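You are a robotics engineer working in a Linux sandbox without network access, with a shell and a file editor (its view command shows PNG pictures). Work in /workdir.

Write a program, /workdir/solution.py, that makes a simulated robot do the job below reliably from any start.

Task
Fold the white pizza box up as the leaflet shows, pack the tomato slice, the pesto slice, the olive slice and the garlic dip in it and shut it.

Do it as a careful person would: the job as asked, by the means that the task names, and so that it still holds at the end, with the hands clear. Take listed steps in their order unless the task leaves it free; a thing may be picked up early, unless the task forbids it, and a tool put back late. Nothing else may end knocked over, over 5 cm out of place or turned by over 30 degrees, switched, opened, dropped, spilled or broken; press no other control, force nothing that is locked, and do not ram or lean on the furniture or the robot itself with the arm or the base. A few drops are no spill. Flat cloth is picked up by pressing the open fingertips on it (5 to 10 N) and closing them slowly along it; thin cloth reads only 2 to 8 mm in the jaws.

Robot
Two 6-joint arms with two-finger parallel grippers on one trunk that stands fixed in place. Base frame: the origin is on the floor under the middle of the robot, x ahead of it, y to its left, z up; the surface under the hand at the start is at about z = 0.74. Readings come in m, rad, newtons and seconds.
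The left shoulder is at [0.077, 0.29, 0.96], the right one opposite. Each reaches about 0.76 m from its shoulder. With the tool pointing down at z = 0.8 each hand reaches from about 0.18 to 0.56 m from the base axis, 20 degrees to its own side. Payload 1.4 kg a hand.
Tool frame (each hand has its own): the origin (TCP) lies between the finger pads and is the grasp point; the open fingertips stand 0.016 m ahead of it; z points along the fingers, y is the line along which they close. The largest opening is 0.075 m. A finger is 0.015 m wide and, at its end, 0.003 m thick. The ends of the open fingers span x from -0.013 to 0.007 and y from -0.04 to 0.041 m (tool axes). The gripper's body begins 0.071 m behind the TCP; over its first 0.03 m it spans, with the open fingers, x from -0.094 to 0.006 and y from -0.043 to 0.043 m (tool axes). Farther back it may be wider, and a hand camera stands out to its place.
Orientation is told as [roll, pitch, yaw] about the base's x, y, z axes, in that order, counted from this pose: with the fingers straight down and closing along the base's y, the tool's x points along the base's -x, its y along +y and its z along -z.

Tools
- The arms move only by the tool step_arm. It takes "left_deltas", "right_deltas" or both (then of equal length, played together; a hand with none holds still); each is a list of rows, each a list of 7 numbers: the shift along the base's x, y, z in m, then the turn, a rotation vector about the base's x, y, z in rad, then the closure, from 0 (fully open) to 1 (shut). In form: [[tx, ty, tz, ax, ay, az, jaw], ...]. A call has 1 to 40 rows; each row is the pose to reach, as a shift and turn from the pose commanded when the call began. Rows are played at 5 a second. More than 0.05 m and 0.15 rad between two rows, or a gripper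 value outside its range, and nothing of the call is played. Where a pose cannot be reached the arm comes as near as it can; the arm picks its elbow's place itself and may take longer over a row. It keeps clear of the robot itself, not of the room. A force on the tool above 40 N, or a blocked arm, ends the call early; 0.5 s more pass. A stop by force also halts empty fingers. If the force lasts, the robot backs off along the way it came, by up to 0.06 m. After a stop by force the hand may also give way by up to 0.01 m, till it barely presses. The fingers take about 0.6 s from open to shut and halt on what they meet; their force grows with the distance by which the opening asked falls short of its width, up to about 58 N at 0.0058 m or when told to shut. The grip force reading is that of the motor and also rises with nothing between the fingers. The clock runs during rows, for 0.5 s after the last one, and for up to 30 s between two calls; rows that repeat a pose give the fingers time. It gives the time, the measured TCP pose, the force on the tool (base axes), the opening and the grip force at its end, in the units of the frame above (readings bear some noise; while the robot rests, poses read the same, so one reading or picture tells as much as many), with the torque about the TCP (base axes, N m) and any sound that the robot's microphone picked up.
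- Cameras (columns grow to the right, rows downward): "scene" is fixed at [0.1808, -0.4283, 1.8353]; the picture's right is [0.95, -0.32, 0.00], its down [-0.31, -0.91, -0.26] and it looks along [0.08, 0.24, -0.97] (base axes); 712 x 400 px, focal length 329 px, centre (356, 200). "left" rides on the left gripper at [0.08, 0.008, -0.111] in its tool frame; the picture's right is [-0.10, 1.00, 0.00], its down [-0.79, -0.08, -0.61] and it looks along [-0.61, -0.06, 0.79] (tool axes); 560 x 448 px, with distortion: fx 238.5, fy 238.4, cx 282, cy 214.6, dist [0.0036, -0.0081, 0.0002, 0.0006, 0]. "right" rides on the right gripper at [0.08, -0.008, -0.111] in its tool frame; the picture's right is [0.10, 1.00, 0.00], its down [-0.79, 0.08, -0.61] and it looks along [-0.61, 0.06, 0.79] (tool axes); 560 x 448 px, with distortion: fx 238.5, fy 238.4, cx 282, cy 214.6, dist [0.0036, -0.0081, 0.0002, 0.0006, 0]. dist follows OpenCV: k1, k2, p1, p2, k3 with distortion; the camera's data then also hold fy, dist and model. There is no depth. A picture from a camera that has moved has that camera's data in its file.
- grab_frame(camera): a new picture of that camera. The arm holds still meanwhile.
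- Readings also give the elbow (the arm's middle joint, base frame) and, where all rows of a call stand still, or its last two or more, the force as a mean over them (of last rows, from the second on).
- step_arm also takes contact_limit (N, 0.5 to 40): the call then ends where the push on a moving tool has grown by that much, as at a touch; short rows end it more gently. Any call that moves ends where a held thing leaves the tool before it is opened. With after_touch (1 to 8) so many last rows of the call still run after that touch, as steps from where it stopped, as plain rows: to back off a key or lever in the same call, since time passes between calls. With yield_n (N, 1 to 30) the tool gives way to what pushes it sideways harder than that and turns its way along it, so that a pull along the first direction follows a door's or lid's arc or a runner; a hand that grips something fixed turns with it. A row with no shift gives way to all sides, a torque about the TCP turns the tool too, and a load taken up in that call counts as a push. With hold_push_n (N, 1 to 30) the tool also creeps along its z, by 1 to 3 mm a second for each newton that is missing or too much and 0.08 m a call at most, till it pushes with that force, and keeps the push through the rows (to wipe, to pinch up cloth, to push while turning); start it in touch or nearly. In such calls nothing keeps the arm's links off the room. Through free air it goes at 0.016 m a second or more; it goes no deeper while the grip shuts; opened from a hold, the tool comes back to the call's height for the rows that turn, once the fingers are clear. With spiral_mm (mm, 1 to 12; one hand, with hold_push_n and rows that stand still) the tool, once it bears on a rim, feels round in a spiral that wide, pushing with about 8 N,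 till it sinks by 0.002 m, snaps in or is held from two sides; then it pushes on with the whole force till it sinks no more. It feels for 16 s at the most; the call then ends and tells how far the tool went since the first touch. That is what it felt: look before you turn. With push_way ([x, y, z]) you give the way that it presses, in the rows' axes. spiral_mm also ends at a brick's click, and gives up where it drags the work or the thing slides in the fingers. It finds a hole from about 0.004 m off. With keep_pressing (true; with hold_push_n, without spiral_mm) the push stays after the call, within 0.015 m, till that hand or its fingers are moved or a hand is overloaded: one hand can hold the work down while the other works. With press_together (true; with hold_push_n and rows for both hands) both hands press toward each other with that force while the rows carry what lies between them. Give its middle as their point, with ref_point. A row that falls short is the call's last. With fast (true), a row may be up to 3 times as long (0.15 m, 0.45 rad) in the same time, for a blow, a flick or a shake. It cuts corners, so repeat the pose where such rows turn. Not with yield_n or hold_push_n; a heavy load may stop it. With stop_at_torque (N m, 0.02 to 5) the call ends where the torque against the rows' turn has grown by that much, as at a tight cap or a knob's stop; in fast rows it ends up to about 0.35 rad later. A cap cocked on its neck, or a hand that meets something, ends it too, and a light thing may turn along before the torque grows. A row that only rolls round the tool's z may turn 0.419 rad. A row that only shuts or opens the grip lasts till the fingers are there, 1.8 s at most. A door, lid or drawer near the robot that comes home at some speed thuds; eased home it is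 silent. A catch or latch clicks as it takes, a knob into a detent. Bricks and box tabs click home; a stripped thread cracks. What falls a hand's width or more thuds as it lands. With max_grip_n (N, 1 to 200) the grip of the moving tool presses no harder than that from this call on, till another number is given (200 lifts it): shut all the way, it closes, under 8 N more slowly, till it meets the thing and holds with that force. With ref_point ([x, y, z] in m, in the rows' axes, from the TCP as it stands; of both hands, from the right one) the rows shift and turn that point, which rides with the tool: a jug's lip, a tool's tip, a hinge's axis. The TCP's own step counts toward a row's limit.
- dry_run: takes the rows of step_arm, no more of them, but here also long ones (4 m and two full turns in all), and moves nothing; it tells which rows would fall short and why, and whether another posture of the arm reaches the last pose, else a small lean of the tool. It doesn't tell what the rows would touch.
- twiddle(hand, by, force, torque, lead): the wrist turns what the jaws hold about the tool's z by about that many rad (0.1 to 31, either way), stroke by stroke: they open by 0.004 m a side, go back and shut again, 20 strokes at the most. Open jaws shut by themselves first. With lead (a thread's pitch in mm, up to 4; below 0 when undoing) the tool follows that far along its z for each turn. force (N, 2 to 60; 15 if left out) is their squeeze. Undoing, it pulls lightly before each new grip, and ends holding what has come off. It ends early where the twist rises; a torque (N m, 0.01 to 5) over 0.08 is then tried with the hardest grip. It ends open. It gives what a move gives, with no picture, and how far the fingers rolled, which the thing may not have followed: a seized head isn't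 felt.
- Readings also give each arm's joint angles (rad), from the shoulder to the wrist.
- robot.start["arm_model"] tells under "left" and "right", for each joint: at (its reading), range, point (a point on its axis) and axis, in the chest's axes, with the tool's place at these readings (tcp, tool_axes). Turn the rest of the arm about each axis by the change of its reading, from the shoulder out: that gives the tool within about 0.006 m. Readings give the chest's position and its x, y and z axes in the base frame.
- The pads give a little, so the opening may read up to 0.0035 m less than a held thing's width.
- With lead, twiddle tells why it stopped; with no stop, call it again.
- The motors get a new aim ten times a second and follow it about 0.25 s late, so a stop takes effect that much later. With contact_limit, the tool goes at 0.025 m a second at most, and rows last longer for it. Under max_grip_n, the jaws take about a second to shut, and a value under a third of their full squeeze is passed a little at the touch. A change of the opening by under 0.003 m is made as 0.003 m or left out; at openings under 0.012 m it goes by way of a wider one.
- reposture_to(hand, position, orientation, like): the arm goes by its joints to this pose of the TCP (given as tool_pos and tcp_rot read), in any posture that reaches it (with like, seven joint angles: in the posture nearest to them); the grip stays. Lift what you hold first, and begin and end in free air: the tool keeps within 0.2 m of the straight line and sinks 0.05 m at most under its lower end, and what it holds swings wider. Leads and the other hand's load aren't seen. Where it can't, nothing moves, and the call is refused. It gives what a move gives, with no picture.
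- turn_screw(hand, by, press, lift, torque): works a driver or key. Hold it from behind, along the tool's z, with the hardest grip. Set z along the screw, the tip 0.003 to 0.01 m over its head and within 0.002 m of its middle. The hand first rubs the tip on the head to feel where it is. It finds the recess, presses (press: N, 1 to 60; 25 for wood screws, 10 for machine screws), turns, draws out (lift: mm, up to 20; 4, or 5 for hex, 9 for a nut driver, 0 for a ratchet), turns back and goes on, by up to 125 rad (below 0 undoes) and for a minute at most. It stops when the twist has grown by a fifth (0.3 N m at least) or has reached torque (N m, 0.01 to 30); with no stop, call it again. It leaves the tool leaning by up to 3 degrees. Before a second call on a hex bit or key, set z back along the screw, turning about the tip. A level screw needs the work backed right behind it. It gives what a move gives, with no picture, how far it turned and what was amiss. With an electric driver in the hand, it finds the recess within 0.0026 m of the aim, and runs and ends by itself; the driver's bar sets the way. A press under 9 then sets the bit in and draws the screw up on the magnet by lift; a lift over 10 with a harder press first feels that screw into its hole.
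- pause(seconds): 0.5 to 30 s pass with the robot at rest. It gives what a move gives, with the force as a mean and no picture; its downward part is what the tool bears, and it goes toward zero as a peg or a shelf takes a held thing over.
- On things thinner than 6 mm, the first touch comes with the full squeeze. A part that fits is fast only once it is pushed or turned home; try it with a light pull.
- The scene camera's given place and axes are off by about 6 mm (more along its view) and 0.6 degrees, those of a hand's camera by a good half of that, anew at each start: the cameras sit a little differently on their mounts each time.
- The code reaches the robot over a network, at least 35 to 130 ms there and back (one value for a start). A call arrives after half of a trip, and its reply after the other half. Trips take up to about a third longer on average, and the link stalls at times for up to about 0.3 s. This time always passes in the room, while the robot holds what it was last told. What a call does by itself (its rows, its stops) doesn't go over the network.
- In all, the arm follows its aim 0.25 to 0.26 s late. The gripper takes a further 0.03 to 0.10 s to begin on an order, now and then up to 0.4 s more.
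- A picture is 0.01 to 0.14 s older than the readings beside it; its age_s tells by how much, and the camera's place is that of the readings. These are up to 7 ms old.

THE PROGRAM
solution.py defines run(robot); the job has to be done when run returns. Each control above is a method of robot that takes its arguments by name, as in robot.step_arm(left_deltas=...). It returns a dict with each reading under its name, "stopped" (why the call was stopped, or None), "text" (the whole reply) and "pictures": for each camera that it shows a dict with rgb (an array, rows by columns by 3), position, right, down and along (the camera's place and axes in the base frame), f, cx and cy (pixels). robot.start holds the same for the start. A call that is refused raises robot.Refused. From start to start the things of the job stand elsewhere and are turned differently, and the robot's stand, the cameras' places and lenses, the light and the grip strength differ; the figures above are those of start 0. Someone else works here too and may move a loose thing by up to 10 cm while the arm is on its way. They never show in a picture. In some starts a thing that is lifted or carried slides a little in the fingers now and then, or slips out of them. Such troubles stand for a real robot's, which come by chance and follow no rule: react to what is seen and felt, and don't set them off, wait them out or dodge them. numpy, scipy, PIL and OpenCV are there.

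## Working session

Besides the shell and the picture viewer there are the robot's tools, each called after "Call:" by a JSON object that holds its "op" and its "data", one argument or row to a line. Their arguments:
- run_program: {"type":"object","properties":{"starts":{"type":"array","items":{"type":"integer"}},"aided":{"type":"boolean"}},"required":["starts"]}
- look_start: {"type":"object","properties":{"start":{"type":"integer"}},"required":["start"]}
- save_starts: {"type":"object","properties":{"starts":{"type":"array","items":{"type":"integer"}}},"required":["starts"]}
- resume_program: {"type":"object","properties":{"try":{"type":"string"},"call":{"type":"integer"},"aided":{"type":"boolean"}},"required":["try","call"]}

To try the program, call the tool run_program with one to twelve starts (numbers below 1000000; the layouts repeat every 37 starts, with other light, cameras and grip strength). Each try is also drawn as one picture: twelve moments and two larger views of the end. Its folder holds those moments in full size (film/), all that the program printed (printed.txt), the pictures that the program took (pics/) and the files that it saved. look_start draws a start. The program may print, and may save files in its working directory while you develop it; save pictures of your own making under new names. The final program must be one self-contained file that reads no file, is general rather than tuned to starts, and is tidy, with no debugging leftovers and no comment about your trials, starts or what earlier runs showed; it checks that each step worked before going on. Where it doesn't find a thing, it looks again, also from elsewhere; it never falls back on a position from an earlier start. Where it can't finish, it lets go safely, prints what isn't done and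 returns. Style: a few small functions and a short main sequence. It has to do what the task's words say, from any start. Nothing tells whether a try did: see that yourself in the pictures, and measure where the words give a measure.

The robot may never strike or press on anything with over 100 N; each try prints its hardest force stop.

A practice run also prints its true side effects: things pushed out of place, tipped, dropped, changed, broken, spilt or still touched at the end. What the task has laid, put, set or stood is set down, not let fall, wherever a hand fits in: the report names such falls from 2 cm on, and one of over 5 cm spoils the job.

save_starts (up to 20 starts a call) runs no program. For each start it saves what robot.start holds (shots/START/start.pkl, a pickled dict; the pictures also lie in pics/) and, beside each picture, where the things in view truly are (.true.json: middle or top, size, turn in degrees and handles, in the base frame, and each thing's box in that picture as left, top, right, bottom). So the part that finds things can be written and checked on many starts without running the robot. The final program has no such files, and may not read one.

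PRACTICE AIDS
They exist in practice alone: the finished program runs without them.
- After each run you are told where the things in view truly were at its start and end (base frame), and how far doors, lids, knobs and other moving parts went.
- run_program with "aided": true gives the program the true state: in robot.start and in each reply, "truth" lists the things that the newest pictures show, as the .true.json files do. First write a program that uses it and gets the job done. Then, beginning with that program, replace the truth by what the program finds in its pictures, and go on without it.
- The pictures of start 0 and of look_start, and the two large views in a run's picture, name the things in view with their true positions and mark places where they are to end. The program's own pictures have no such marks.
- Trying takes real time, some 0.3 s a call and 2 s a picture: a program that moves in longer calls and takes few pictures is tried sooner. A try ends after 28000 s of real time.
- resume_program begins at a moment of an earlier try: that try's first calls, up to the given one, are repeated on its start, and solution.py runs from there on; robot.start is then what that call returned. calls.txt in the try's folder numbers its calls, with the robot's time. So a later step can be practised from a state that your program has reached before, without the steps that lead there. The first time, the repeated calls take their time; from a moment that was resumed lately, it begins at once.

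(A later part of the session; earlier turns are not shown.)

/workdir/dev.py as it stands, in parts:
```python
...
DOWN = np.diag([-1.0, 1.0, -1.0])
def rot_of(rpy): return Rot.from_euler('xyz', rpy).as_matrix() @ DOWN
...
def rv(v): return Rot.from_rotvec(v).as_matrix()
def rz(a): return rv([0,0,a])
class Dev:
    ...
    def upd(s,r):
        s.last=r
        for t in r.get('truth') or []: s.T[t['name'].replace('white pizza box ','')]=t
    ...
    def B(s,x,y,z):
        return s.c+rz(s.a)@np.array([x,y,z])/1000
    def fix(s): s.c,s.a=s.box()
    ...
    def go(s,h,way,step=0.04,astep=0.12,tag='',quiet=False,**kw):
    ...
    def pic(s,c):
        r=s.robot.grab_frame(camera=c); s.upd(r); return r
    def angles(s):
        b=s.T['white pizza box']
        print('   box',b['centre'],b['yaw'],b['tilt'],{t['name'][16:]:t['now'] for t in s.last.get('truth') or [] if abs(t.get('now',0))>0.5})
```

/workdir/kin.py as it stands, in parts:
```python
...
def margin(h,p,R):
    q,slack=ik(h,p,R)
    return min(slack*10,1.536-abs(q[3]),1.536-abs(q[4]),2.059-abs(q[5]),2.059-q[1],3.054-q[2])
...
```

Call:
{"op": "run_program", "data": {
  "starts": [3],
  "aided": true
}}

```text
start 3: the program ran to its end; ended at 30 s after 18 calls; force stops 0; side effects: none; picture: runs/022_start3/film.png
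truly, at the start (base frame, m): white pizza box middle [0.371, -0.167, 0.741], turned 173.0 degrees; tomato slice middle [0.384, 0.117, 0.749], turned 44.0 degrees; white pizza box inside top [0.371, -0.169, 0.743], turned 173.0 degrees; pesto slice middle [0.499, 0.233, 0.749], turned 179.0 degrees; olive slice middle [0.355, 0.332, 0.749], turned -27.0 degrees; garlic dip middle [0.623, 0.24, 0.751], turned -133.0 degrees; white pizza box right front ear middle [0.268, -0.032, 0.741], turned to -0.0 degrees (shut 90.0, open 0.0); white pizza box right side middle [0.254, -0.153, 0.741], turned to -0.0 degrees (shut 90.0, open 0.0); white pizza box front wall middle [0.386, -0.045, 0.741], turned to -0.0 degrees (shut 90.0, open 0.0); white pizza box wall top middle [0.389, -0.015, 0.741], turned to -0.0 degrees (shut 90.0, open 0.0); white pizza box inner wall middle [0.393, 0.014, 0.741], turned to -0.0 degrees (shut 90.0, open 0.0); white pizza box right back ear middle [0.24, -0.275, 0.741], turned to 0.0 degrees (shut 90.0, open 0.0); white pizza box left front ear middle [0.503, -0.06, 0.741], turned to -0.0 degrees (shut 90.0, open 0.0); white pizza box back wall middle [0.357, -0.29, 0.741], turned to -0.0 degrees (shut 90.0, open 0.0); white pizza box left side middle [0.489, -0.181, 0.741], turned to 0.0 degrees (shut 90.0, open 0.0); white pizza box left back ear middle [0.474, -0.303, 0.741], turned to 0.0 degrees (shut 90.0, open 0.0)
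truly, at the end (base frame, m): white pizza box middle [0.374, -0.17, 0.741], turned 173.0 degrees; tomato slice middle [0.384, 0.117, 0.749], turned 44.0 degrees; white pizza box inside top [0.374, -0.171, 0.743], turned 173.0 degrees; pesto slice middle [0.499, 0.233, 0.749], turned 179.0 degrees; olive slice middle [0.355, 0.332, 0.749], turned -27.0 degrees; garlic dip middle [0.623, 0.24, 0.751], turned -133.0 degrees; white pizza box left side middle [0.491, -0.184, 0.742], turned to 0.2 degrees (shut 90.0, open 0.0); white pizza box left back ear middle [0.476, -0.305, 0.742], turned to 0.2 degrees (shut 90.0, open 0.0); white pizza box left front ear middle [0.506, -0.062, 0.742], turned to 0.0 degrees (shut 90.0, open 0.0); white pizza box back wall middle [0.359, -0.292, 0.741], turned to -0.0 degrees (shut 90.0, open 0.0); white pizza box front wall middle [0.388, -0.047, 0.742], turned to 0.1 degrees (shut 90.0, open 0.0); white pizza box wall top middle [0.392, -0.018, 0.742], turned to -0.0 degrees (shut 90.0, open 0.0); white pizza box left lid wing middle [0.452, -0.425, 0.742], turned to 0.1 degrees (shut 90.0, open 0.0); white pizza box right side middle [0.256, -0.156, 0.742], turned to 0.1 degrees (shut 90.0, open 0.0); white pizza box inner wall middle [0.395, 0.012, 0.742], turned to -0.0 degrees (shut 90.0, open 0.0); white pizza box lid middle [0.345, -0.409, 0.741], turned to 0.0 degrees (shut 90.0, open 0.0)
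truly, parts that move: white pizza box right front ear turns from 90 (shut) to 0 (open) degrees: -0 at the start, -0 to -0 on the way, -0 at the end; white pizza box right side turns from 90 (shut) to 0 (open) degrees: -0 at the start, -0 to 0.1 on the way, 0.1 at the end; white pizza box front wall turns from 90 (shut) to 0 (open) degrees: -0 at the start, -0 to 0.2 on the way, 0.1 at the end; white pizza box wall top turns from 90 (shut) to 0 (open) degrees: -0 at the start, -0 to -0 on the way, -0 at the end; white pizza box inner wall turns from 90 (shut) to 0 (open) degrees: -0 at the start, -0 to -0 on the way, -0 at the end; white pizza box right back ear turns from 90 (shut) to 0 (open) degrees: 0 at the start, 0 to 0 on the way, 0 at the end; white pizza box left front ear turns from 90 (shut) to 0 (open) degrees: -0 at the start, -0 to -0 on the way, 0 at the end; white pizza box back wall turns from 90 (shut) to 0 (open) degrees: -0 at the start, -0 to 0.1 on the way, -0 at the end
above 0.0 0 gap 0.0749 0.0 [-3.8, -0.5, 0.0] [-1.9  1.5  0.5] [ 0.   0.  -0.3] [0.371, -0.167, 0.741] 173.0
down 0.0 0 gap 0.0746 0.1 [-4.9, 2.2, 19.3] [-1.2  0.4 11.8] [-0.8  0.1 -0.1] [0.371, -0.167, 0.741] 173.0
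squeeze 0.0 0 gap 0.0624 11.8 [1.2, 1.4, 17.8] [ 2.5 -0.2 11.6] [-0.7 -0.3  0. ] [0.373, -0.168, 0.741] 173.0
2 6.9 0 gap 0.0597 16.5 [2.7, 2.5, 20.7] [ 5.  -0.7 11.7] [-0.8 -1.1  0.3] [0.373, -0.168, 0.741] 173.0
8 0.1 0 gap 0.0224 0.6 [-2.5, 4.3, 20.0] [-2.7 -0.   9. ] [-0.7  0.5  0.2] [0.374, -0.168, 0.741] 173.0
14 0.2 0 gap 0.0 7.3 [-3.5, 4.6, 18.8] [-7.6 -0.9  5.6] [-0.5  1.5 -0.2] [0.38, -0.169, 0.741] 172.0
20 0.2 0 gap 0.0 6.5 [-3.6, 1.1, 11.5] [-2.9 -1.6  4. ] [-1.1  0.4 -0.4] [0.385, -0.171, 0.741] 172.0
26 0.2 0 gap 0.0 6.6 [-2.1, 1.4, 7.1] [ 1.1 -1.8  2.6] [-0.7  0.  -0.5] [0.387, -0.171, 0.741] 172.0
32 0.2 0 gap 0.0 6.6 [0.8, 0.4, 1.3] [ 2.2 -0.   1.7] [-0.1 -0.8  0. ] [0.388, -0.171, 0.741] 172.0
40 0.2 0 gap 0.0 7.2 [1.7, 0.1, -0.1] [ 0.3 -0.7  0.7] [ 0.2  0.1 -0.1] [0.388, -0.171, 0.741] 172.0
50 0.2 0 gap 0.0 7.2 [0.4, -0.4, 1.5] [-0.   1.  -0.1] [ 0.2  0.4 -0.1] [0.388, -0.171, 0.741] 172.0
open 0.2 0 gap 0.0749 0.0 [1.7, 0.9, -0.5] [6.  1.7 7.2] [-0.4 -2.  -0. ] [0.377, -0.17, 0.741] 173.0
back 0.2 0 gap 0.0749 0.0 [-2.7, -1.0, 1.4] [-0.8  0.2 -0.2] [ 0.   0.  -0.1] [0.374, -0.17, 0.741] 173.0
wait 0.2 0 gap 0.0749 0.1 [-1.7, -0.3, -0.1] [-0.4  0.2  0. ] [-0.1 -0.1 -0.1] [0.374, -0.17, 0.741] 173.0
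```

```bash
cd /workdir && cat > e7.py <<'EOF'
def run(robot):
    d=Dev(robot); d.fix(); A=rz(d.a); rad=np.radians
    d.go('left',[([0.25,0.35,0.98],DOWN,0)],quiet=True)
    Y=-20
    def pose(lam,g,x,z,gc=None):
        R=A@rv([0,-rad(lam),0])@rz(np.pi/2)@DOWN   # tool x=-Y, y=-X
        return (d.B(x,Y,z)-R@np.array([0,g/2,15.5])/1000,R,1-(g if gc is None else gc)/75)
    def st(tag,way,step=0.006,astep=0.05,**kw):
        r=d.go('right',way,step=step,astep=astep,quiet=True,**kw); b=d.T['white pizza box']
        print(tag,d.T['left side']['now'],b['tilt'],'gap',r['right_finger_gap'],r['right_grip_force'],r['right_force'][2],((np.array(r['right_tool_pos'])-way[-1][0])*1000).round(0),b['centre'],b['yaw'])
    st('above',[pose(-3,75,78,30)],0.03,0.12)
    for N,gc,lams in ((13,55,(6,12,18)),(15,52,(6,14,22,30,40)),(15,30,(6,14,22,30,40))):
        st('down',[pose(-3,75,78,-12)],0.01)
        st('squeeze',[pose(-3,66,80,-12,gc)]*3,max_grip_n=N)
        for lam in lams:
            st(lam,[pose(lam,max(gc+6,62-lam/4) if gc>40 else 45,80,-12-12*np.sin(rad(lam))**2,gc)],astep=0.03)
        st('open',[pose(lam,75,78,5)]*3)
        st('back',[pose(-3,75,78,10)],astep=0.1); d.pic('right'); d.fix()
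EOF
cat kin.py dev.py e7.py > solution.py
```

```text
(no output)
```

Call:
{"op": "run_program", "data": {
  "starts": [3],
  "aided": true
}}

```text
start 3: the program ran to its end; ended at 48 s after 30 calls; force stops 1, the hardest at 40 N; side effects: none; picture: runs/023_start3/film.png
truly, at the start (base frame, m): white pizza box middle [0.371, -0.167, 0.741], turned 173.0 degrees; tomato slice middle [0.384, 0.117, 0.749], turned 44.0 degrees; white pizza box inside top [0.371, -0.169, 0.743], turned 173.0 degrees; pesto slice middle [0.499, 0.233, 0.749], turned 179.0 degrees; olive slice middle [0.355, 0.332, 0.749], turned -27.0 degrees; garlic dip middle [0.623, 0.24, 0.751], turned -133.0 degrees; white pizza box right front ear middle [0.268, -0.032, 0.741], turned to -0.0 degrees (shut 90.0, open 0.0); white pizza box right side middle [0.254, -0.153, 0.741], turned to -0.0 degrees (shut 90.0, open 0.0); white pizza box front wall middle [0.386, -0.045, 0.741], turned to -0.0 degrees (shut 90.0, open 0.0); white pizza box wall top middle [0.389, -0.015, 0.741], turned to -0.0 degrees (shut 90.0, open 0.0); white pizza box inner wall middle [0.393, 0.014, 0.741], turned to -0.0 degrees (shut 90.0, open 0.0); white pizza box right back ear middle [0.24, -0.275, 0.741], turned to 0.0 degrees (shut 90.0, open 0.0); white pizza box left front ear middle [0.503, -0.06, 0.741], turned to -0.0 degrees (shut 90.0, open 0.0); white pizza box back wall middle [0.357, -0.29, 0.741], turned to -0.0 degrees (shut 90.0, open 0.0); white pizza box left side middle [0.489, -0.181, 0.741], turned to 0.0 degrees (shut 90.0, open 0.0); white pizza box left back ear middle [0.474, -0.303, 0.741], turned to 0.0 degrees (shut 90.0, open 0.0)
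truly, at the end (base frame, m): white pizza box middle [0.352, -0.167, 0.742], turned 176.0 degrees; tomato slice middle [0.384, 0.117, 0.749], turned 44.0 degrees; white pizza box inside top [0.352, -0.168, 0.743], turned 176.0 degrees; pesto slice middle [0.499, 0.233, 0.749], turned 179.0 degrees; olive slice middle [0.355, 0.332, 0.749], turned -27.0 degrees; garlic dip middle [0.623, 0.24, 0.751], turned -133.0 degrees; white pizza box left side middle [0.465, -0.174, 0.756], turned to 33.8 degrees (shut 90.0, open 0.0); white pizza box left back ear middle [0.456, -0.297, 0.756], turned to 0.1 degrees (shut 90.0, open 0.0); white pizza box left front ear middle [0.474, -0.052, 0.756], turned to -0.0 degrees (shut 90.0, open 0.0); white pizza box back wall middle [0.343, -0.289, 0.742], turned to -0.0 degrees (shut 90.0, open 0.0); white pizza box front wall middle [0.36, -0.044, 0.742], turned to 0.1 degrees (shut 90.0, open 0.0); white pizza box wall top middle [0.363, -0.014, 0.742], turned to -0.1 degrees (shut 90.0, open 0.0); white pizza box left lid wing middle [0.442, -0.418, 0.742], turned to 0.0 degrees (shut 90.0, open 0.0); white pizza box right side middle [0.234, -0.158, 0.742], turned to 0.1 degrees (shut 90.0, open 0.0); white pizza box inner wall middle [0.365, 0.016, 0.742], turned to -0.0 degrees (shut 90.0, open 0.0); white pizza box lid middle [0.335, -0.407, 0.741], turned to 0.0 degrees (shut 90.0, open 0.0)
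truly, parts that move: white pizza box right front ear turns from 90 (shut) to 0 (open) degrees: -0 at the start, -0 to -0 on the way, -0 at the end; white pizza box right side turns from 90 (shut) to 0 (open) degrees: -0 at the start, -0 to 0.1 on the way, 0.1 at the end; white pizza box front wall turns from 90 (shut) to 0 (open) degrees: -0 at the start, -0 to 0.5 on the way, 0.1 at the end; white pizza box wall top turns from 90 (shut) to 0 (open) degrees: -0 at the start, -0.1 to -0 on the way, -0.1 at the end; white pizza box inner wall turns from 90 (shut) to 0 (open) degrees: -0 at the start, -0 to -0 on the way, -0 at the end; white pizza box right back ear turns from 90 (shut) to 0 (open) degrees: 0 at the start, 0 to 0 on the way, 0 at the end; white pizza box left front ear turns from 90 (shut) to 0 (open) degrees: -0 at the start, -0 to -0 on the way, -0 at the end; white pizza box back wall turns from 90 (shut) to 0 (open) degrees: -0 at the start, -0 to 0.2 on the way, -0 at the end
above 0.0 0 gap 0.0749 0.0 0.4 [-1.  2. -0.] [0.371, -0.167, 0.741] 173.0
down 0.0 0 gap 0.0742 0.1 22.2 [-1.  0. 13.] [0.371, -0.167, 0.741] 173.0
squeeze 0.0 0 gap 0.0637 8.6 22.5 [ 3. -0. 13.] [0.374, -0.168, 0.741] 173.0
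6 12.0 0 gap 0.063 13.7 27.2 [ 3. -1. 13.] [0.374, -0.168, 0.741] 173.0
12 19.1 0 gap 0.0624 10.2 28.5 [ 2. -1. 13.] [0.374, -0.168, 0.741] 173.0
18 26.5 0 gap 0.0617 14.7 30.3 [ 3. -1. 13.] [0.374, -0.168, 0.741] 173.0
open 7.4 0 gap 0.0749 0.0 1.0 [4. 1. 1.] [0.372, -0.168, 0.741] 173.0
back 7.4 0 gap 0.0749 0.2 0.3 [-0. -0.  1.] [0.372, -0.168, 0.742] 173.0
down 7.4 0 gap 0.0746 0.1 21.3 [-1. -0. 13.] [0.372, -0.168, 0.742] 173.0
squeeze 7.4 0 gap 0.064 10.5 21.2 [ 1. -1. 13.] [0.374, -0.168, 0.741] 173.0
6 19.1 0 gap 0.062 15.0 23.4 [ 4. -1. 13.] [0.374, -0.168, 0.741] 173.0
14 29.3 0 gap 0.0611 10.3 29.9 [ 2. -1. 13.] [0.374, -0.168, 0.741] 173.0
22 36.4 0 gap 0.0531 7.1 30.8 [ 7. -1. 14.] [0.373, -0.168, 0.741] 173.0
30 45.3 0 gap 0.0525 4.2 31.5 [ 7. -1. 16.] [0.374, -0.169, 0.741] 173.0
 right t 27.1 cmd [ 0.4611 -0.1991  0.7536] err [15.  -2.6 19.8] rerr [-1.4  5.9 -0.7] F [-1.6, 0.5, 3.3] stopped in row 2 (right hand): the force on the tool passed its limit at 40 N (the reading 
40 18.5 0 gap 0.0518 0.0 3.3 [15. -3. 20.] [0.374, -0.169, 0.741] 173.0
open 18.5 0 gap 0.0749 0.2 -0.1 [4. 0. 2.] [0.365, -0.168, 0.741] 174.0
back 18.5 0 gap 0.0749 0.1 0.5 [-2.  0. -4.] [0.361, -0.168, 0.741] 175.0
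down 18.5 0 gap 0.0746 0.1 23.5 [ 4. -3. 12.] [0.361, -0.168, 0.741] 175.0
squeeze 18.5 0 gap 0.0564 1.1 25.3 [-1. -2. 11.] [0.361, -0.168, 0.741] 175.0
6 31.5 0 gap 0.0545 11.3 28.8 [ 7. -3. 13.] [0.361, -0.168, 0.741] 175.0
14 41.2 0 gap 0.0535 12.1 30.1 [ 6. -3. 12.] [0.361, -0.168, 0.741] 175.0
22 49.7 0 gap 0.0515 9.2 32.9 [ 7. -3. 13.] [0.361, -0.168, 0.741] 175.0
30 57.0 0 gap 0.0475 11.6 31.8 [ 9. -3. 15.] [0.361, -0.168, 0.741] 175.0
40 69.8 0 gap 0.0459 10.2 22.2 [17. -4. 21.] [0.371, -0.17, 0.741] 174.0
open 33.8 0 gap 0.0742 0.0 1.4 [5. 1. 2.] [0.356, -0.167, 0.741] 175.0
back 33.8 0 gap 0.0746 0.1 0.6 [-3.  1. -2.] [0.352, -0.167, 0.742] 176.0
```

```bash
cd /workdir && tail -2 runs/023_start3/calls.txt; cat > e6.py <<'EOF'
def run(robot):
    d=Dev(robot); d.pic('scene'); d.fix(); A=rz(d.a); rad=np.radians
    RH=A@rv([0,-rad(15),0])@rv([-rad(25),0,0])@rz(-np.pi/2)@DOWN
    def hold(z): return (d.B(-45,15,z)-RH@np.array([6,0,15.5])/1000,RH,1)
    Y=0
    def pose(x,z,lean=0):
        R=A@rv([0,rad(lean),0])@rv([rad(15),0,0])@rz(np.pi/2)@DOWN   # tool x=-Y, y=-X
        return (d.B(91.5+x,Y,z)-R@np.array([6,3,15.5])/1000,R,1)
    def st(tag,way,step=0.006):
        r=d.go('right',way,step=step,astep=0.08,quiet=True); b=d.T['white pizza box']
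        print(tag,d.T['left side']['now'],b['tilt'],r['right_force'],((np.array(r['right_tool_pos'])-way[-1][0])*1000).round(1),b['centre'],b['yaw'])
    up=d.cmd['right']; d.go('right',[(up[0]+[0,0,0.07],up[1],0)],quiet=True)
    st('above',[pose(60,70)],0.02)
    d.go('left',[hold(80)]); d.go('left',[hold(-8)],step=0.012)
    st('down',[pose(60,12)],0.01)
    def at(a,pre=20):
        a=rad(a)
        if a<rad(91): return pose(53.5*np.cos(a)-pre,53.5*np.sin(a)-16)
        return pose(38*np.cos(a)-pre*np.sin(a),38*np.sin(a)+4+pre*np.cos(a)*0.3)
    lo=35
    for top,wait in ((90,0),(120,0),(120,20),(150,0),(180,0),(180,20)):
        st(('to',top),[at(a) for a in np.arange(lo,top+1,5.)],0.01)
        if wait: d.upd(robot.pause(seconds=wait))
        lo=40
        st('  rel',[at(a,-8) for a in np.arange(top,lo-1,-10)],0.015)
    for i in range(3):
        d.upd(robot.pause(seconds=20)); print(d.T['left side']['now'])
    d.pic('scene'); d.angles()
EOF
cat kin.py dev.py e6.py > solution.py
```

```text
29 47.6 s step_arm
30 47.7 s grab_frame
```

Call:
{"op": "resume_program", "data": {
  "try": "023_start3",
  "call": 30,
  "aided": true
}}

```text
start 3: the program ran to its end; ended at 211 s after 24 calls; force stops 2, the hardest at 40 N; side effects: slice box is still touched; picture: runs/024_start3/film.png
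truly, at the start (base frame, m): white pizza box middle [0.371, -0.167, 0.741], turned 173.0 degrees; tomato slice middle [0.384, 0.117, 0.749], turned 44.0 degrees; white pizza box inside top [0.371, -0.169, 0.743], turned 173.0 degrees; pesto slice middle [0.499, 0.233, 0.749], turned 179.0 degrees; olive slice middle [0.355, 0.332, 0.749], turned -27.0 degrees; garlic dip middle [0.623, 0.24, 0.751], turned -133.0 degrees; white pizza box right front ear middle [0.268, -0.032, 0.741], turned to -0.0 degrees (shut 90.0, open 0.0); white pizza box right side middle [0.254, -0.153, 0.741], turned to -0.0 degrees (shut 90.0, open 0.0); white pizza box front wall middle [0.386, -0.045, 0.741], turned to -0.0 degrees (shut 90.0, open 0.0); white pizza box wall top middle [0.389, -0.015, 0.741], turned to -0.0 degrees (shut 90.0, open 0.0); white pizza box inner wall middle [0.393, 0.014, 0.741], turned to -0.0 degrees (shut 90.0, open 0.0); white pizza box right back ear middle [0.24, -0.275, 0.741], turned to 0.0 degrees (shut 90.0, open 0.0); white pizza box left front ear middle [0.503, -0.06, 0.741], turned to -0.0 degrees (shut 90.0, open 0.0); white pizza box back wall middle [0.357, -0.29, 0.741], turned to -0.0 degrees (shut 90.0, open 0.0); white pizza box left side middle [0.489, -0.181, 0.741], turned to 0.0 degrees (shut 90.0, open 0.0); white pizza box left back ear middle [0.474, -0.303, 0.741], turned to 0.0 degrees (shut 90.0, open 0.0)
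truly, at the end (base frame, m): white pizza box middle [0.34, -0.173, 0.741], turned 175.0 degrees; tomato slice middle [0.384, 0.117, 0.749], turned 44.0 degrees; white pizza box inside top [0.34, -0.175, 0.743], turned 175.0 degrees; pesto slice middle [0.499, 0.233, 0.749], turned 179.0 degrees; olive slice middle [0.355, 0.332, 0.749], turned -27.0 degrees; garlic dip middle [0.623, 0.24, 0.751], turned -133.0 degrees; white pizza box left side middle [0.438, -0.181, 0.767], turned to 76.1 degrees (shut 90.0, open 0.0); white pizza box right side middle [0.222, -0.163, 0.742], turned to 1.0 degrees (shut 90.0, open 0.0); white pizza box front wall middle [0.351, -0.05, 0.742], turned to 0.1 degrees (shut 90.0, open 0.0); white pizza box right front ear middle [0.233, -0.041, 0.742], turned to 0.2 degrees (shut 90.0, open 0.0); white pizza box left front ear middle [0.449, -0.059, 0.767], turned to -1.2 degrees (shut 90.0, open 0.0); white pizza box wall top middle [0.353, -0.02, 0.742], turned to -0.1 degrees (shut 90.0, open 0.0); white pizza box left back ear middle [0.428, -0.304, 0.767], turned to -1.2 degrees (shut 90.0, open 0.0); white pizza box back wall middle [0.329, -0.296, 0.741], turned to 0.0 degrees (shut 90.0, open 0.0); white pizza box right back ear middle [0.212, -0.285, 0.742], turned to 0.0 degrees (shut 90.0, open 0.0); white pizza box inner wall middle [0.356, 0.009, 0.742], turned to -0.0 degrees (shut 90.0, open 0.0)
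truly, parts that move: white pizza box right front ear turns from 90 (shut) to 0 (open) degrees: -0 at the start, -0 to 0.3 on the way, 0.2 at the end; white pizza box right side turns from 90 (shut) to 0 (open) degrees: -0 at the start, -0 to 1.2 on the way, 1 at the end; white pizza box front wall turns from 90 (shut) to 0 (open) degrees: -0 at the start, -0 to 0.5 on the way, 0.1 at the end; white pizza box wall top turns from 90 (shut) to 0 (open) degrees: -0 at the start, -0.1 to -0 on the way, -0.1 at the end; white pizza box inner wall turns from 90 (shut) to 0 (open) degrees: -0 at the start, -0 to -0 on the way, -0 at the end; white pizza box right back ear turns from 90 (shut) to 0 (open) degrees: 0 at the start, 0 to 0.1 on the way, 0 at the end; white pizza box left front ear turns from 90 (shut) to 0 (open) degrees: -0 at the start, -1.3 to -0 on the way, -1.2 at the end; white pizza box back wall turns from 90 (shut) to 0 (open) degrees: -0 at the start, -0 to 0.2 on the way, 0 at the end
above 33.8 0 [-3.4, -1.2, 0.4] [-0.1  0.4 -0.6] [0.352, -0.167, 0.742] 176.0
 left t 53.9 cmd [ 0.304  -0.1475  0.836 ] err [ 0.6  1.7 -0.3] rerr [0.2 0.1 0.2] F [-0.7, 2.1, -0.3]  
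 left t 56.4 cmd [ 0.304  -0.1475  0.748 ] err [ 4.  -1.8 18.6] rerr [-0.3 -1.2  0.5] F [-0.6, 0.8, 0.0] stopped in row 8 (left hand): the force on the tool passed its limit at 40 N (the readings 
down 33.8 0 [0.1, 0.3, 0.7] [-0.5 -0.   1.1] [0.352, -0.17, 0.741] 176.0
('to', 90) 94.7 0 [4.4, -0.3, 0.5] [17.4 -0.9 -0.1] [0.351, -0.17, 0.741] 176.0
  rel 46.0 0 [-2.2, 0.3, 0.1] [ 0.2 -1.6  0.2] [0.351, -0.17, 0.741] 176.0
('to', 120) 105.9 0 [5.5, -1.4, 1.7] [20.4 -0.7  1.8] [0.348, -0.169, 0.741] 177.0
  rel 54.2 0 [-1.6, 0.0, 1.4] [-0.6  0.2  0.5] [0.348, -0.169, 0.741] 177.0
('to', 120) 105.9 0 [2.7, -2.8, 1.6] [19.2 -1.   3. ] [0.347, -0.169, 0.741] 177.0
  rel 62.0 0 [-2.0, -0.9, 0.6] [-1.  -0.8 -0.3] [0.347, -0.169, 0.741] 177.0
('to', 150) 134.8 0 [0.9, -1.9, 9.0] [14.7  1.1  4.9] [0.347, -0.169, 0.741] 177.0
  rel 69.7 0 [-0.8, -1.1, 0.2] [-0.3 -0.6  0.6] [0.347, -0.169, 0.741] 177.0
('to', 180) 113.4 0 [4.1, 0.2, 7.4] [27.7  3.9  6.7] [0.347, -0.169, 0.741] 177.0
  rel 74.4 0 [-2.4, -0.1, 0.6] [-0.3 -0.6 -0.8] [0.343, -0.171, 0.741] 176.0
('to', 180) 112.5 0 [2.9, -0.4, 7.3] [24.1  3.5  6.4] [0.343, -0.171, 0.741] 176.0
  rel 76.2 0 [-2.9, -0.5, 0.2] [ 0.6 -0.9  0.9] [0.34, -0.173, 0.741] 175.0
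76.2
76.1
76.1
   box [0.34, -0.173, 0.741] 175.0 0 {'left side': 76.1, 'right side': 1.0, 'left front ear': -1.2, 'left back ear': -1.2}
```

```bash
cd /workdir && cat > e6.py <<'EOF'
def run(robot):
    d=Dev(robot); d.pic('scene'); d.fix(); A=rz(d.a); rad=np.radians
    RH=A@rv([0,-rad(15),0])@rv([-rad(25),0,0])@rz(-np.pi/2)@DOWN
    def hold(z): return (d.B(-65,15,z)-RH@np.array([6,0,15.5])/1000,RH,1)
    Y=0
    def pose(x,z,lean=0):
        R=A@rv([0,rad(lean),0])@rv([rad(15),0,0])@rz(np.pi/2)@DOWN   # tool x=-Y, y=-X
        return (d.B(91.5+x,Y,z)-R@np.array([6,3,15.5])/1000,R,1)
    def st(tag,way,step=0.006):
        r=d.go('right',way,step=step,astep=0.08,quiet=True); b=d.T['white pizza box']
        print(tag,d.T['left side']['now'],b['tilt'],r['right_force'],((np.array(r['right_tool_pos'])-way[-1][0])*1000).round(1),b['centre'],b['yaw'])
    up=d.cmd['right']; d.go('right',[(up[0]+[0,0,0.07],up[1],0)],quiet=True)
    st('above',[pose(60,70)],0.02)
    d.go('left',[hold(80)]); d.go('left',[hold(-1)],step=0.012)
    st('down',[pose(60,12)],0.01)
    def at(a,pre=25):
        a=rad(a)
        if a<rad(91): return pose(53.5*np.cos(a)-pre,53.5*np.sin(a)-12)
        return pose(42*np.cos(a)-pre*np.sin(a)**.5,42*np.sin(a)+6+pre*np.cos(a)*0.2)
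    lo=35
    for top,wait in ((90,0),(90,0),(90,5),(90,10),(90,30),(90,60),(150,0),(180,0),(180,10),(180,30),(180,60)):
        st(('to',top,wait),[at(a) for a in np.arange(lo,top+1,5.)],0.015)
        while wait>0: d.upd(robot.pause(seconds=min(30,wait))); wait-=30
        lo=40
        st('  rel',[at(a,-8) for a in np.arange(top,lo-1,-10)],0.02)
    d.upd(robot.pause(seconds=30)); print(d.T['left side']['now'])
EOF
cat kin.py dev.py e6.py > solution.py
```

```text
(no output)
```

Call:
{"op": "resume_program", "data": {
  "try": "023_start3",
  "call": 30,
  "aided": true
}}

```text
start 3: the program ran to its end; ended at 381 s after 38 calls; force stops 0; side effects: slice box is still touched; slice box left side is still touched; picture: runs/025_start3/film.png
truly, at the start (base frame, m): white pizza box middle [0.371, -0.167, 0.741], turned 173.0 degrees; tomato slice middle [0.384, 0.117, 0.749], turned 44.0 degrees; white pizza box inside top [0.371, -0.169, 0.743], turned 173.0 degrees; pesto slice middle [0.499, 0.233, 0.749], turned 179.0 degrees; olive slice middle [0.355, 0.332, 0.749], turned -27.0 degrees; garlic dip middle [0.623, 0.24, 0.751], turned -133.0 degrees; white pizza box right front ear middle [0.268, -0.032, 0.741], turned to -0.0 degrees (shut 90.0, open 0.0); white pizza box right side middle [0.254, -0.153, 0.741], turned to -0.0 degrees (shut 90.0, open 0.0); white pizza box front wall middle [0.386, -0.045, 0.741], turned to -0.0 degrees (shut 90.0, open 0.0); white pizza box wall top middle [0.389, -0.015, 0.741], turned to -0.0 degrees (shut 90.0, open 0.0); white pizza box inner wall middle [0.393, 0.014, 0.741], turned to -0.0 degrees (shut 90.0, open 0.0); white pizza box right back ear middle [0.24, -0.275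, 0.741], turned to 0.0 degrees (shut 90.0, open 0.0); white pizza box left front ear middle [0.503, -0.06, 0.741], turned to -0.0 degrees (shut 90.0, open 0.0); white pizza box back wall middle [0.357, -0.29, 0.741], turned to -0.0 degrees (shut 90.0, open 0.0); white pizza box left side middle [0.489, -0.181, 0.741], turned to 0.0 degrees (shut 90.0, open 0.0); white pizza box left back ear middle [0.474, -0.303, 0.741], turned to 0.0 degrees (shut 90.0, open 0.0)
truly, at the end (base frame, m): white pizza box middle [0.379, -0.175, 0.741], turned 177.0 degrees; tomato slice middle [0.384, 0.117, 0.749], turned 44.0 degrees; white pizza box inside top [0.379, -0.177, 0.743], turned 177.0 degrees; pesto slice middle [0.499, 0.233, 0.749], turned 179.0 degrees; olive slice middle [0.355, 0.332, 0.749], turned -27.0 degrees; garlic dip middle [0.623, 0.24, 0.751], turned -133.0 degrees; white pizza box left side middle [0.478, -0.181, 0.767], turned to 73.3 degrees (shut 90.0, open 0.0); white pizza box right side middle [0.261, -0.169, 0.742], turned to 0.6 degrees (shut 90.0, open 0.0); white pizza box right front ear middle [0.268, -0.046, 0.742], turned to 0.2 degrees (shut 90.0, open 0.0); white pizza box left front ear middle [0.492, -0.06, 0.765], turned to -15.3 degrees (shut 90.0, open 0.0); white pizza box left back ear middle [0.479, -0.303, 0.765], turned to -15.2 degrees (shut 90.0, open 0.0); white pizza box front wall middle [0.386, -0.052, 0.742], turned to 0.1 degrees (shut 90.0, open 0.0); white pizza box wall top middle [0.388, -0.022, 0.742], turned to -0.0 degrees (shut 90.0, open 0.0); white pizza box back wall middle [0.372, -0.298, 0.741], turned to 0.0 degrees (shut 90.0, open 0.0); white pizza box inner wall middle [0.389, 0.007, 0.742], turned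 to 0.0 degrees (shut 90.0, open 0.0); white pizza box left lid wing middle [0.473, -0.426, 0.742], turned to 0.1 degrees (shut 90.0, open 0.0)
truly, parts that move: white pizza box right front ear turns from 90 (shut) to 0 (open) degrees: -0 at the start, -0 to 0.3 on the way, 0.2 at the end; white pizza box right side turns from 90 (shut) to 0 (open) degrees: -0 at the start, -0 to 0.6 on the way, 0.6 at the end; white pizza box front wall turns from 90 (shut) to 0 (open) degrees: -0 at the start, -0 to 0.1 on the way, 0.1 at the end; white pizza box wall top turns from 90 (shut) to 0 (open) degrees: -0 at the start, -0.1 to -0 on the way, -0 at the end; white pizza box inner wall turns from 90 (shut) to 0 (open) degrees: -0 at the start, -0 to -0 on the way, 0 at the end; white pizza box right back ear turns from 90 (shut) to 0 (open) degrees: 0 at the start, 0 to 0 on the way, 0 at the end; white pizza box left front ear turns from 90 (shut) to 0 (open) degrees: -0 at the start, -78.9 to -0 on the way, -15.3 at the end; white pizza box back wall turns from 90 (shut) to 0 (open) degrees: -0 at the start, -0 to 0.1 on the way, 0 at the end
above 33.8 0 [-2.3, -1.0, -0.7] [ 0.3  0.6 -0.3] [0.352, -0.167, 0.742] 176.0
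 left t 53.9 cmd [ 0.284  -0.1461  0.836 ] err [ 0.8  1.9 -0.7] rerr [0.3 0.1 0.2] F [-1.8, 2.7, 1.7]  
 left t 55.9 cmd [ 0.284  -0.1461  0.755 ] err [ 1.5 -0.3  8.9] rerr [ 0.  -0.4  0.3] F [-4.0, 6.1, 18.5]  
down 33.7 0 [-3.1, -1.1, -0.2] [-0.5  0.1 -0.1] [0.353, -0.168, 0.741] 176.0
('to', 90, 0) 103.0 1 [5.4, -0.6, -2.6] [16.6 -1.4 -2.7] [0.353, -0.169, 0.742] 176.0
  rel 50.2 0 [-4.2, -0.6, 1.4] [-0.1 -1.7 -1.2] [0.353, -0.169, 0.741] 176.0
('to', 90, 0) 103.2 0 [4.9, -1.8, -2.6] [15.8 -1.9 -0.3] [0.353, -0.169, 0.742] 176.0
  rel 53.2 0 [-0.3, 0.4, 1.0] [ 0.7  0.  -1.9] [0.353, -0.169, 0.741] 176.0
('to', 90, 5) 103.6 0 [4.8, -1.6, -2.1] [16.1 -1.5 -1.8] [0.353, -0.169, 0.742] 176.0
  rel 59.9 0 [-2.0, -0.9, 0.4] [-1.5 -1.9 -0.6] [0.353, -0.169, 0.741] 176.0
('to', 90, 10) 104.2 0 [3.6, -2.5, -2.7] [15.6 -1.2 -0.8] [0.354, -0.17, 0.742] 176.0
  rel 60.9 0 [-3.1, -0.7, 0.2] [ 1.2 -1.4 -2.1] [0.354, -0.17, 0.741] 176.0
('to', 90, 30) 104.1 0 [6.3, -0.3, -1.6] [15.5 -1.8 -0.3] [0.354, -0.17, 0.741] 176.0
  rel 61.1 0 [-3.0, 0.2, -0.1] [ 0.6 -1.  -1.1] [0.354, -0.171, 0.741] 176.0
('to', 90, 60) 104.3 0 [5.6, -0.7, -0.5] [15.8 -1.8 -0.2] [0.354, -0.171, 0.741] 176.0
  rel 61.1 0 [-2.2, 0.6, 1.2] [-0.9 -1.9 -1.1] [0.354, -0.172, 0.741] 176.0
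('to', 150, 0) 142.7 0 [0.6, -1.8, 13.9] [17.1 -0.7  6.7] [0.354, -0.172, 0.741] 176.0
  rel 74.5 0 [-2.5, -0.7, 0.0] [-0.2 -1.8 -0.9] [0.354, -0.172, 0.741] 176.0
('to', 180, 0) 161.9 0 [-4.3, -1.9, 32.8] [-3.5 -1.8  8.9] [0.354, -0.172, 0.741] 176.0
  rel 86.7 0 [-3.0, 0.3, 0.6] [-0.5 -0.8 -0.9] [0.355, -0.172, 0.741] 176.0
('to', 180, 10) 162.1 0 [-4.3, -0.9, 31.2] [-5.6 -1.6  9.9] [0.355, -0.172, 0.741] 176.0
  rel 96.9 0 [-2.5, -0.9, -0.1] [-0.2 -0.1 -2. ] [0.355, -0.172, 0.741] 176.0
('to', 180, 30) 162.2 0 [-4.6, -1.1, 32.5] [-10.6  -2.8   9.9] [0.355, -0.173, 0.741] 176.0
  rel 97.3 0 [-1.8, -0.5, 0.6] [-2.   0.1 -1. ] [0.356, -0.173, 0.741] 176.0
('to', 180, 60) 97.2 0 [-2.0, -0.1, 7.0] [-5.2 -1.6  1.3] [0.356, -0.173, 0.741] 176.0
  rel 73.4 0 [-5.7, -0.4, 5.0] [-17.7  -0.9   1.5] [0.378, -0.175, 0.742] 177.0
73.3
```

```bash
cd /workdir
cat > t1.py <<'EOF'
from kin import *
exec(open('dev.py').read())
rad=np.radians
def rng(h,p,u,sx):
    u=np.array([*u,0.]); t=np.cross([0,0,1],u)*sx; z=np.array([0,0,-1.]); R0=np.array([t,np.cross(z,t),z]).T
    ok=[l for l in range(-60,80,5) if margin(h,np.array([*p,0.743])-rv(np.cross(u,[0,0,1])*rad(l))@R0@[0,0,0.0155+0.015],rv(np.cross(u,[0,0,1])*rad(l))@R0)>0.05]
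    return (min(ok),max(ok)) if ok else None
for c,a in (((0.37,-0.1),0),((0.34,-0.1),0),((0.40,-0.1),0),((0.37,-0.1),20),((0.37,-0.1),-20),((0.37,-0.0),0)):
    print(c,a); A=rz(rad(a))[:2,:2]
    for name,p,u in (('far',(91,0),(1,0)),('near',(-91,0),(-1,0)),('farwing',(87,-260),(1,0)),('nearwing',(-87,-260),(-1,0)),('flap',(0,-333),(0,-1)),('inner',(0,150),(0,1)),('front',(0,96),(0,1)),('back',(0,-96),(0,-1))):
        print('  ',name,{h:[rng(h,c+A@p/1000,A@u,s) for s in (1,-1)] for h in ('left','right')})
EOF
python3 t1.py
```

```text
(0.37, -0.1) 0
   far {'left': [(25, 75), (75, 75)], 'right': [(-20, 65), (-10, 75)]}
   near {'left': [None, (-60, 10)], 'right': [(-60, 40), (25, 45)]}
   farwing {'left': [None, None], 'right': [(-20, 60), (-20, 55)]}
   nearwing {'left': [None, None], 'right': [(-20, 50), (-35, 50)]}
   flap {'left': [None, None], 'right': [None, (-45, 75)]}
   inner {'left': [(-60, 25), None], 'right': [(-5, 75), (75, 75)]}
   front {'left': [(-60, 15), None], 'right': [(-20, 75), None]}
   back {'left': [(55, 75), (25, 75)], 'right': [None, (-60, 50)]}
(0.34, -0.1) 0
   far {'left': [(20, 75), None], 'right': [(-25, 65), (-15, 75)]}
   near {'left': [None, (-60, 20)], 'right': [(-60, 45), (35, 50)]}
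   farwing {'left': [None, None], 'right': [(-25, 55), (-25, 55)]}
   nearwing {'left': [None, None], 'right': [(-15, 55), (-25, 55)]}
   flap {'left': [None, None], 'right': [(-55, -55), (-50, 75)]}
   inner {'left': [(-60, 30), None], 'right': [(-10, 75), None]}
   front {'left': [(-60, 20), None], 'right': [(-20, 75), None]}
   back {'left': [(45, 75), (20, 75)], 'right': [(60, 60), (-60, 55)]}
(0.4, -0.1) 0
   far {'left': [(30, 75), (75, 75)], 'right': [(-15, 65), (-5, 75)]}
   near {'left': [None, (-60, 5)], 'right': [(-60, 35), (20, 40)]}
   farwing {'left': [None, None], 'right': [(-15, 65), (-15, 60)]}
   nearwing {'left': [None, None], 'right': [(-30, 45), (-40, 45)]}
   flap {'left': [None, None], 'right': [None, (-45, 75)]}
   inner {'left': [(-60, 20), None], 'right': [(0, 75), None]}
   front {'left': [(-60, 10), None], 'right': [(-10, 75), None]}
   back {'left': [(60, 75), (30, 75)], 'right': [None, (-60, 50)]}
(0.37, -0.1) 20
   far {'left': [(35, 75), None], 'right': [(-15, 60), (-10, 65)]}
   near {'left': [None, (-30, -5)], 'right': [(-55, 40), (-35, 40)]}
   farwing {'left': [None, None], 'right': [(-5, 75), (-10, 65)]}
   nearwing {'left': [None, None], 'right': [(5, 40), (-60, 35)]}
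   flap {'left': [None, None], 'right': [None, (-15, 75)]}
   inner {'left': [(-60, 25), (-55, 30)], 'right': [(-20, 75), None]}
   front {'left': [(-60, 20), (-60, 20)], 'right': [(-30, 75), None]}
   back {'left': [(15, 75), (20, 75)], 'right': [(75, 75), (-60, 65)]}
(0.37, -0.1) -20
   far {'left': [(20, 75), (10, 75)], 'right': [None, (-15, 75)]}
   near {'left': [None, (-60, 15)], 'right': [(-60, 50), None]}
   farwing {'left': [None, None], 'right': [(-35, 45), (-35, 50)]}
   nearwing {'left': [None, None], 'right': [(-60, 65), (-60, 65)]}
   flap {'left': [(60, 75), None], 'right': [(-60, 75), (-60, 75)]}
   inner {'left': [(-60, 25), None], 'right': [(0, 75), (-10, 70)]}
   front {'left': [(-60, 10), None], 'right': [(-10, 75), (-20, 65)]}
   back {'left': [None, (30, 75)], 'right': [(40, 50), (-60, 45)]}
(0.37, -0.0) 0
   far {'left': [(0, 75), (70, 75)], 'right': [(70, 75), (0, 75)]}
   near {'left': [None, (-60, 35)], 'right': [(-60, 35), None]}
   farwing {'left': [None, None], 'right': [(-20, 55), (-20, 60)]}
   nearwing {'left': [None, None], 'right': [(-30, 50), (-20, 50)]}
   flap {'left': [(40, 75), (60, 75)], 'right': [(75, 75), (-60, 70)]}
   inner {'left': [(-60, 45), None], 'right': [(15, 75), (65, 75)]}
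   front {'left': [(-60, 35), None], 'right': [(5, 75), (70, 75)]}
   back {'left': [(70, 75), (5, 75)], 'right': [None, (-60, 35)]}
```

```bash
cd /workdir && cat > prim.py <<'EOF'
rad=np.radians; UP=np.array([0,0,1.])
def report(d,tag,h,names):
    r=d.last; b=d.T['white pizza box']
    print(tag,[d.T[k]['now'] for k in names if k in d.T],'tilt',b['tilt'],'gap',r[h+'_finger_gap'],r[h+'_grip_force'],'F',r[h+'_force'],'err',((np.array(r[h+'_tool_pos'])-d.cmd[h][0])*1000).round(0),b['centre'][:2],b['yaw'])
def sync(d,h):
    d.cmd[h]=[np.array(d.last[h+'_tool_pos']),rot_of(d.last[h+'_tcp_rot'])]
def grip_gap(a,L,hh,lam):
    """gap at which a point hh up the outer pad lies L from the crease"""
    x,z=-a-hh*np.sin(lam),hh*np.cos(lam); b=x*np.cos(lam)+z*np.sin(lam)
    g=-b+np.sqrt(max(b*b-x*x-z*z+L*L,0)); th=np.arctan2(z+g*np.sin(lam),x+g*np.cos(lam))
    return g,th
def stroke(d,h,names,O,u,sx,L,theta,lam_max,a_max=25,N=13,P=22,gmin=None,hold=4,lam0=-3):
    A=rz(d.a); U=A@[*u,0]; t=np.cross(UP,U)*sx; R0=np.array([t,np.cross(-UP,t),-UP]).T; O=d.B(*O,3)
    side=-np.sign(R0[:,1]@U)
    a=min(75-7-L*np.cos(rad(theta)),a_max); hh=L*np.sin(rad(theta))
    def pose(lam,g,z,gc=None):
        R=rv(np.cross(U,UP)*lam)@R0
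        return (O-U*a/1000+UP*z/1000-R@np.array([0,side*g/2,15.5])/1000,R,1-(g if gc is None else gc)/75)
    l0=rad(lam0)
    d.go(h,[pose(l0,75,hh+25)],0.03,quiet=True)
    d.go(h,[pose(l0,75,3)],0.012,quiet=True)
    d.go(h,[pose(l0,75,3)]*8,quiet=True,hold_push_n=P,push_way=[0,0,-1]); report(d,' press',h,names)
    g0=grip_gap(a,L,hh,l0)[0]; way=[pose(l0,g,3,g) for g in np.arange(75,g0,-8)[1:]]
    for lam in [l0]*3+list(np.arange(l0,rad(lam_max)+.001,rad(3))):
        g,th=grip_gap(a,L,hh,lam); 
        if th-lam>rad(50): g=max(g-(th-lam-rad(50))*120,a*np.cos(lam)+3)
        gc=max(g-8,0) if gmin is None else gmin
        way.append(pose(lam,g,3,gc))
    d.go(h,way,0.03,0.1,quiet=True,hold_push_n=P,push_way=[0,0,-1],max_grip_n=N); report(d,' rolled a=%d'%a,h,names)
    d.go(h,way[-1:]*(hold*5),quiet=True,hold_push_n=P,push_way=[0,0,-1]); report(d,' held',h,names)
    g=d.last[h+'_finger_gap']*1000
    d.go(h,[pose(lam,gg,3) for gg in np.arange(g+4,75,6)]+[pose(lam,75,3)],quiet=True); report(d,' opened',h,names)
    d.go(h,[pose(lam,75,15),pose(0,75,20),pose(0,75,L+20)],0.02,0.12,quiet=True); report(d,'STROKE',h,names)
EOF
cat > e8.py <<'EOF'
def run(robot):
    d=Dev(robot); d.fix()
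    d.go('left',[([0.25,0.35,0.98],DOWN,0)],quiet=True)
    for lam in (21,42,42):
        stroke(d,'right',['left side'],(91.5,-20),(1,0),-1,53.5,d.T['left side']['now'],lam)
        d.pic('right'); d.fix()
EOF
cat kin.py dev.py prim.py e8.py > solution.py
```

```text
(no output)
```

Call:
{"op": "run_program", "data": {
  "starts": [3],
  "aided": true
}}

```text
start 3: the program ran to its end; ended at 55 s after 25 calls; force stops 0; side effects: none; picture: runs/026_start3/film.png
truly, at the start (base frame, m): white pizza box middle [0.371, -0.167, 0.741], turned 173.0 degrees; tomato slice middle [0.384, 0.117, 0.749], turned 44.0 degrees; white pizza box inside top [0.371, -0.169, 0.743], turned 173.0 degrees; pesto slice middle [0.499, 0.233, 0.749], turned 179.0 degrees; olive slice middle [0.355, 0.332, 0.749], turned -27.0 degrees; garlic dip middle [0.623, 0.24, 0.751], turned -133.0 degrees; white pizza box right front ear middle [0.268, -0.032, 0.741], turned to -0.0 degrees (shut 90.0, open 0.0); white pizza box right side middle [0.254, -0.153, 0.741], turned to -0.0 degrees (shut 90.0, open 0.0); white pizza box front wall middle [0.386, -0.045, 0.741], turned to -0.0 degrees (shut 90.0, open 0.0); white pizza box wall top middle [0.389, -0.015, 0.741], turned to -0.0 degrees (shut 90.0, open 0.0); white pizza box inner wall middle [0.393, 0.014, 0.741], turned to -0.0 degrees (shut 90.0, open 0.0); white pizza box right back ear middle [0.24, -0.275, 0.741], turned to 0.0 degrees (shut 90.0, open 0.0); white pizza box left front ear middle [0.503, -0.06, 0.741], turned to -0.0 degrees (shut 90.0, open 0.0); white pizza box back wall middle [0.357, -0.29, 0.741], turned to -0.0 degrees (shut 90.0, open 0.0); white pizza box left side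 middle [0.489, -0.181, 0.741], turned to 0.0 degrees (shut 90.0, open 0.0); white pizza box left back ear middle [0.474, -0.303, 0.741], turned to 0.0 degrees (shut 90.0, open 0.0)
truly, at the end (base frame, m): white pizza box middle [0.388, -0.176, 0.741], turned 175.0 degrees; tomato slice middle [0.384, 0.117, 0.749], turned 44.0 degrees; white pizza box inside top [0.388, -0.177, 0.743], turned 175.0 degrees; pesto slice middle [0.499, 0.233, 0.749], turned 179.0 degrees; olive slice middle [0.355, 0.332, 0.749], turned -27.0 degrees; garlic dip middle [0.623, 0.24, 0.751], turned -133.0 degrees; white pizza box left side middle [0.503, -0.185, 0.754], turned to 28.5 degrees (shut 90.0, open 0.0); white pizza box left back ear middle [0.492, -0.308, 0.754], turned to 0.1 degrees (shut 90.0, open 0.0); white pizza box left front ear middle [0.513, -0.063, 0.754], turned to -0.0 degrees (shut 90.0, open 0.0); white pizza box back wall middle [0.378, -0.299, 0.742], turned to 0.0 degrees (shut 90.0, open 0.0); white pizza box front wall middle [0.398, -0.053, 0.742], turned to 0.2 degrees (shut 90.0, open 0.0); white pizza box wall top middle [0.401, -0.023, 0.742], turned to -0.0 degrees (shut 90.0, open 0.0); white pizza box right side middle [0.27, -0.166, 0.742], turned to 0.2 degrees (shut 90.0, open 0.0); white pizza box left lid wing middle [0.475, -0.429, 0.742], turned to 0.0 degrees (shut 90.0, open 0.0); white pizza box inner wall middle [0.403, 0.006, 0.742], turned to -0.0 degrees (shut 90.0, open 0.0); white pizza box lid middle [0.368, -0.416, 0.742], turned to -0.0 degrees (shut 90.0, open 0.0)
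truly, parts that move: white pizza box right front ear turns from 90 (shut) to 0 (open) degrees: -0 at the start, -0 to -0 on the way, -0 at the end; white pizza box right side turns from 90 (shut) to 0 (open) degrees: -0 at the start, -0 to 0.2 on the way, 0.2 at the end; white pizza box front wall turns from 90 (shut) to 0 (open) degrees: -0 at the start, -0 to 0.4 on the way, 0.2 at the end; white pizza box wall top turns from 90 (shut) to 0 (open) degrees: -0 at the start, -0 to -0 on the way, -0 at the end; white pizza box inner wall turns from 90 (shut) to 0 (open) degrees: -0 at the start, -0 to -0 on the way, -0 at the end; white pizza box right back ear turns from 90 (shut) to 0 (open) degrees: 0 at the start, 0 to 0.1 on the way, 0.1 at the end; white pizza box left front ear turns from 90 (shut) to 0 (open) degrees: -0 at the start, -0 to -0 on the way, -0 at the end; white pizza box back wall turns from 90 (shut) to 0 (open) degrees: -0 at the start, -0 to 0.2 on the way, 0 at the end
 press [0.0] tilt 0 gap 0.0746 0.1 F [-4.8, 3.8, 22.0] err [-1. -0. -5.] [0.371, -0.167] 173.0
 rolled a=14 [30.5] tilt 0 gap 0.063 10.1 F [-5.2, 4.7, 28.8] err [ 2.  0. -4.] [0.372, -0.168] 173.0
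 held [9.6] tilt 0 gap 0.0591 0.0 F [-5.1, 3.4, 22.5] err [ 3.  0. -4.] [0.371, -0.168] 173.0
 opened [9.6] tilt 0 gap 0.0746 0.0 F [-6.2, 3.0, 23.5] err [ 6. -1. -3.] [0.371, -0.168] 173.0
STROKE [9.6] tilt 0 gap 0.0749 0.0 F [-0.4, 1.0, 0.1] err [ -1.   0. -18.] [0.369, -0.168] 174.0
 press [9.6] tilt 0 gap 0.0742 0.0 F [-4.7, 3.5, 23.4] err [-1.  0. -5.] [0.369, -0.168] 174.0
 rolled a=15 [20.2] tilt 0 gap 0.0512 0.1 F [-4.2, 0.0, 11.7] err [10. -0. -4.] [0.375, -0.17] 174.0
 held [20.2] tilt 0 gap 0.0531 0.0 F [-8.6, 1.5, 22.4] err [22. -2. -5.] [0.39, -0.172] 173.0
 opened [20.2] tilt 0 gap 0.0733 0.1 F [-7.8, 2.4, 20.9] err [24. -3. -2.] [0.392, -0.172] 173.0
STROKE [20.3] tilt 0 gap 0.0746 0.1 F [-0.1, 0.3, -1.2] err [  0.  -0. -35.] [0.38, -0.172] 174.0
 press [20.3] tilt 0 gap 0.0742 0.1 F [-3.7, 4.9, 23.2] err [-0.  1. -5.] [0.38, -0.172] 174.0
 rolled a=17 [59.5] tilt 0 gap 0.0488 0.0 F [-1.2, 0.4, 8.8] err [13.  1. -4.] [0.38, -0.173] 174.0
 held [61.6] tilt 0 gap 0.0488 0.1 F [-10.0, 1.0, 22.9] err [21. -0. -5.] [0.391, -0.175] 175.0
 opened [31.4] tilt 0 gap 0.0739 0.1 F [-7.2, 1.5, 20.5] err [23. -2. -2.] [0.393, -0.176] 175.0
STROKE [28.5] tilt 0 gap 0.0749 0.1 F [0.3, 0.8, -1.2] err [  0.  -0. -34.] [0.388, -0.176] 175.0
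```

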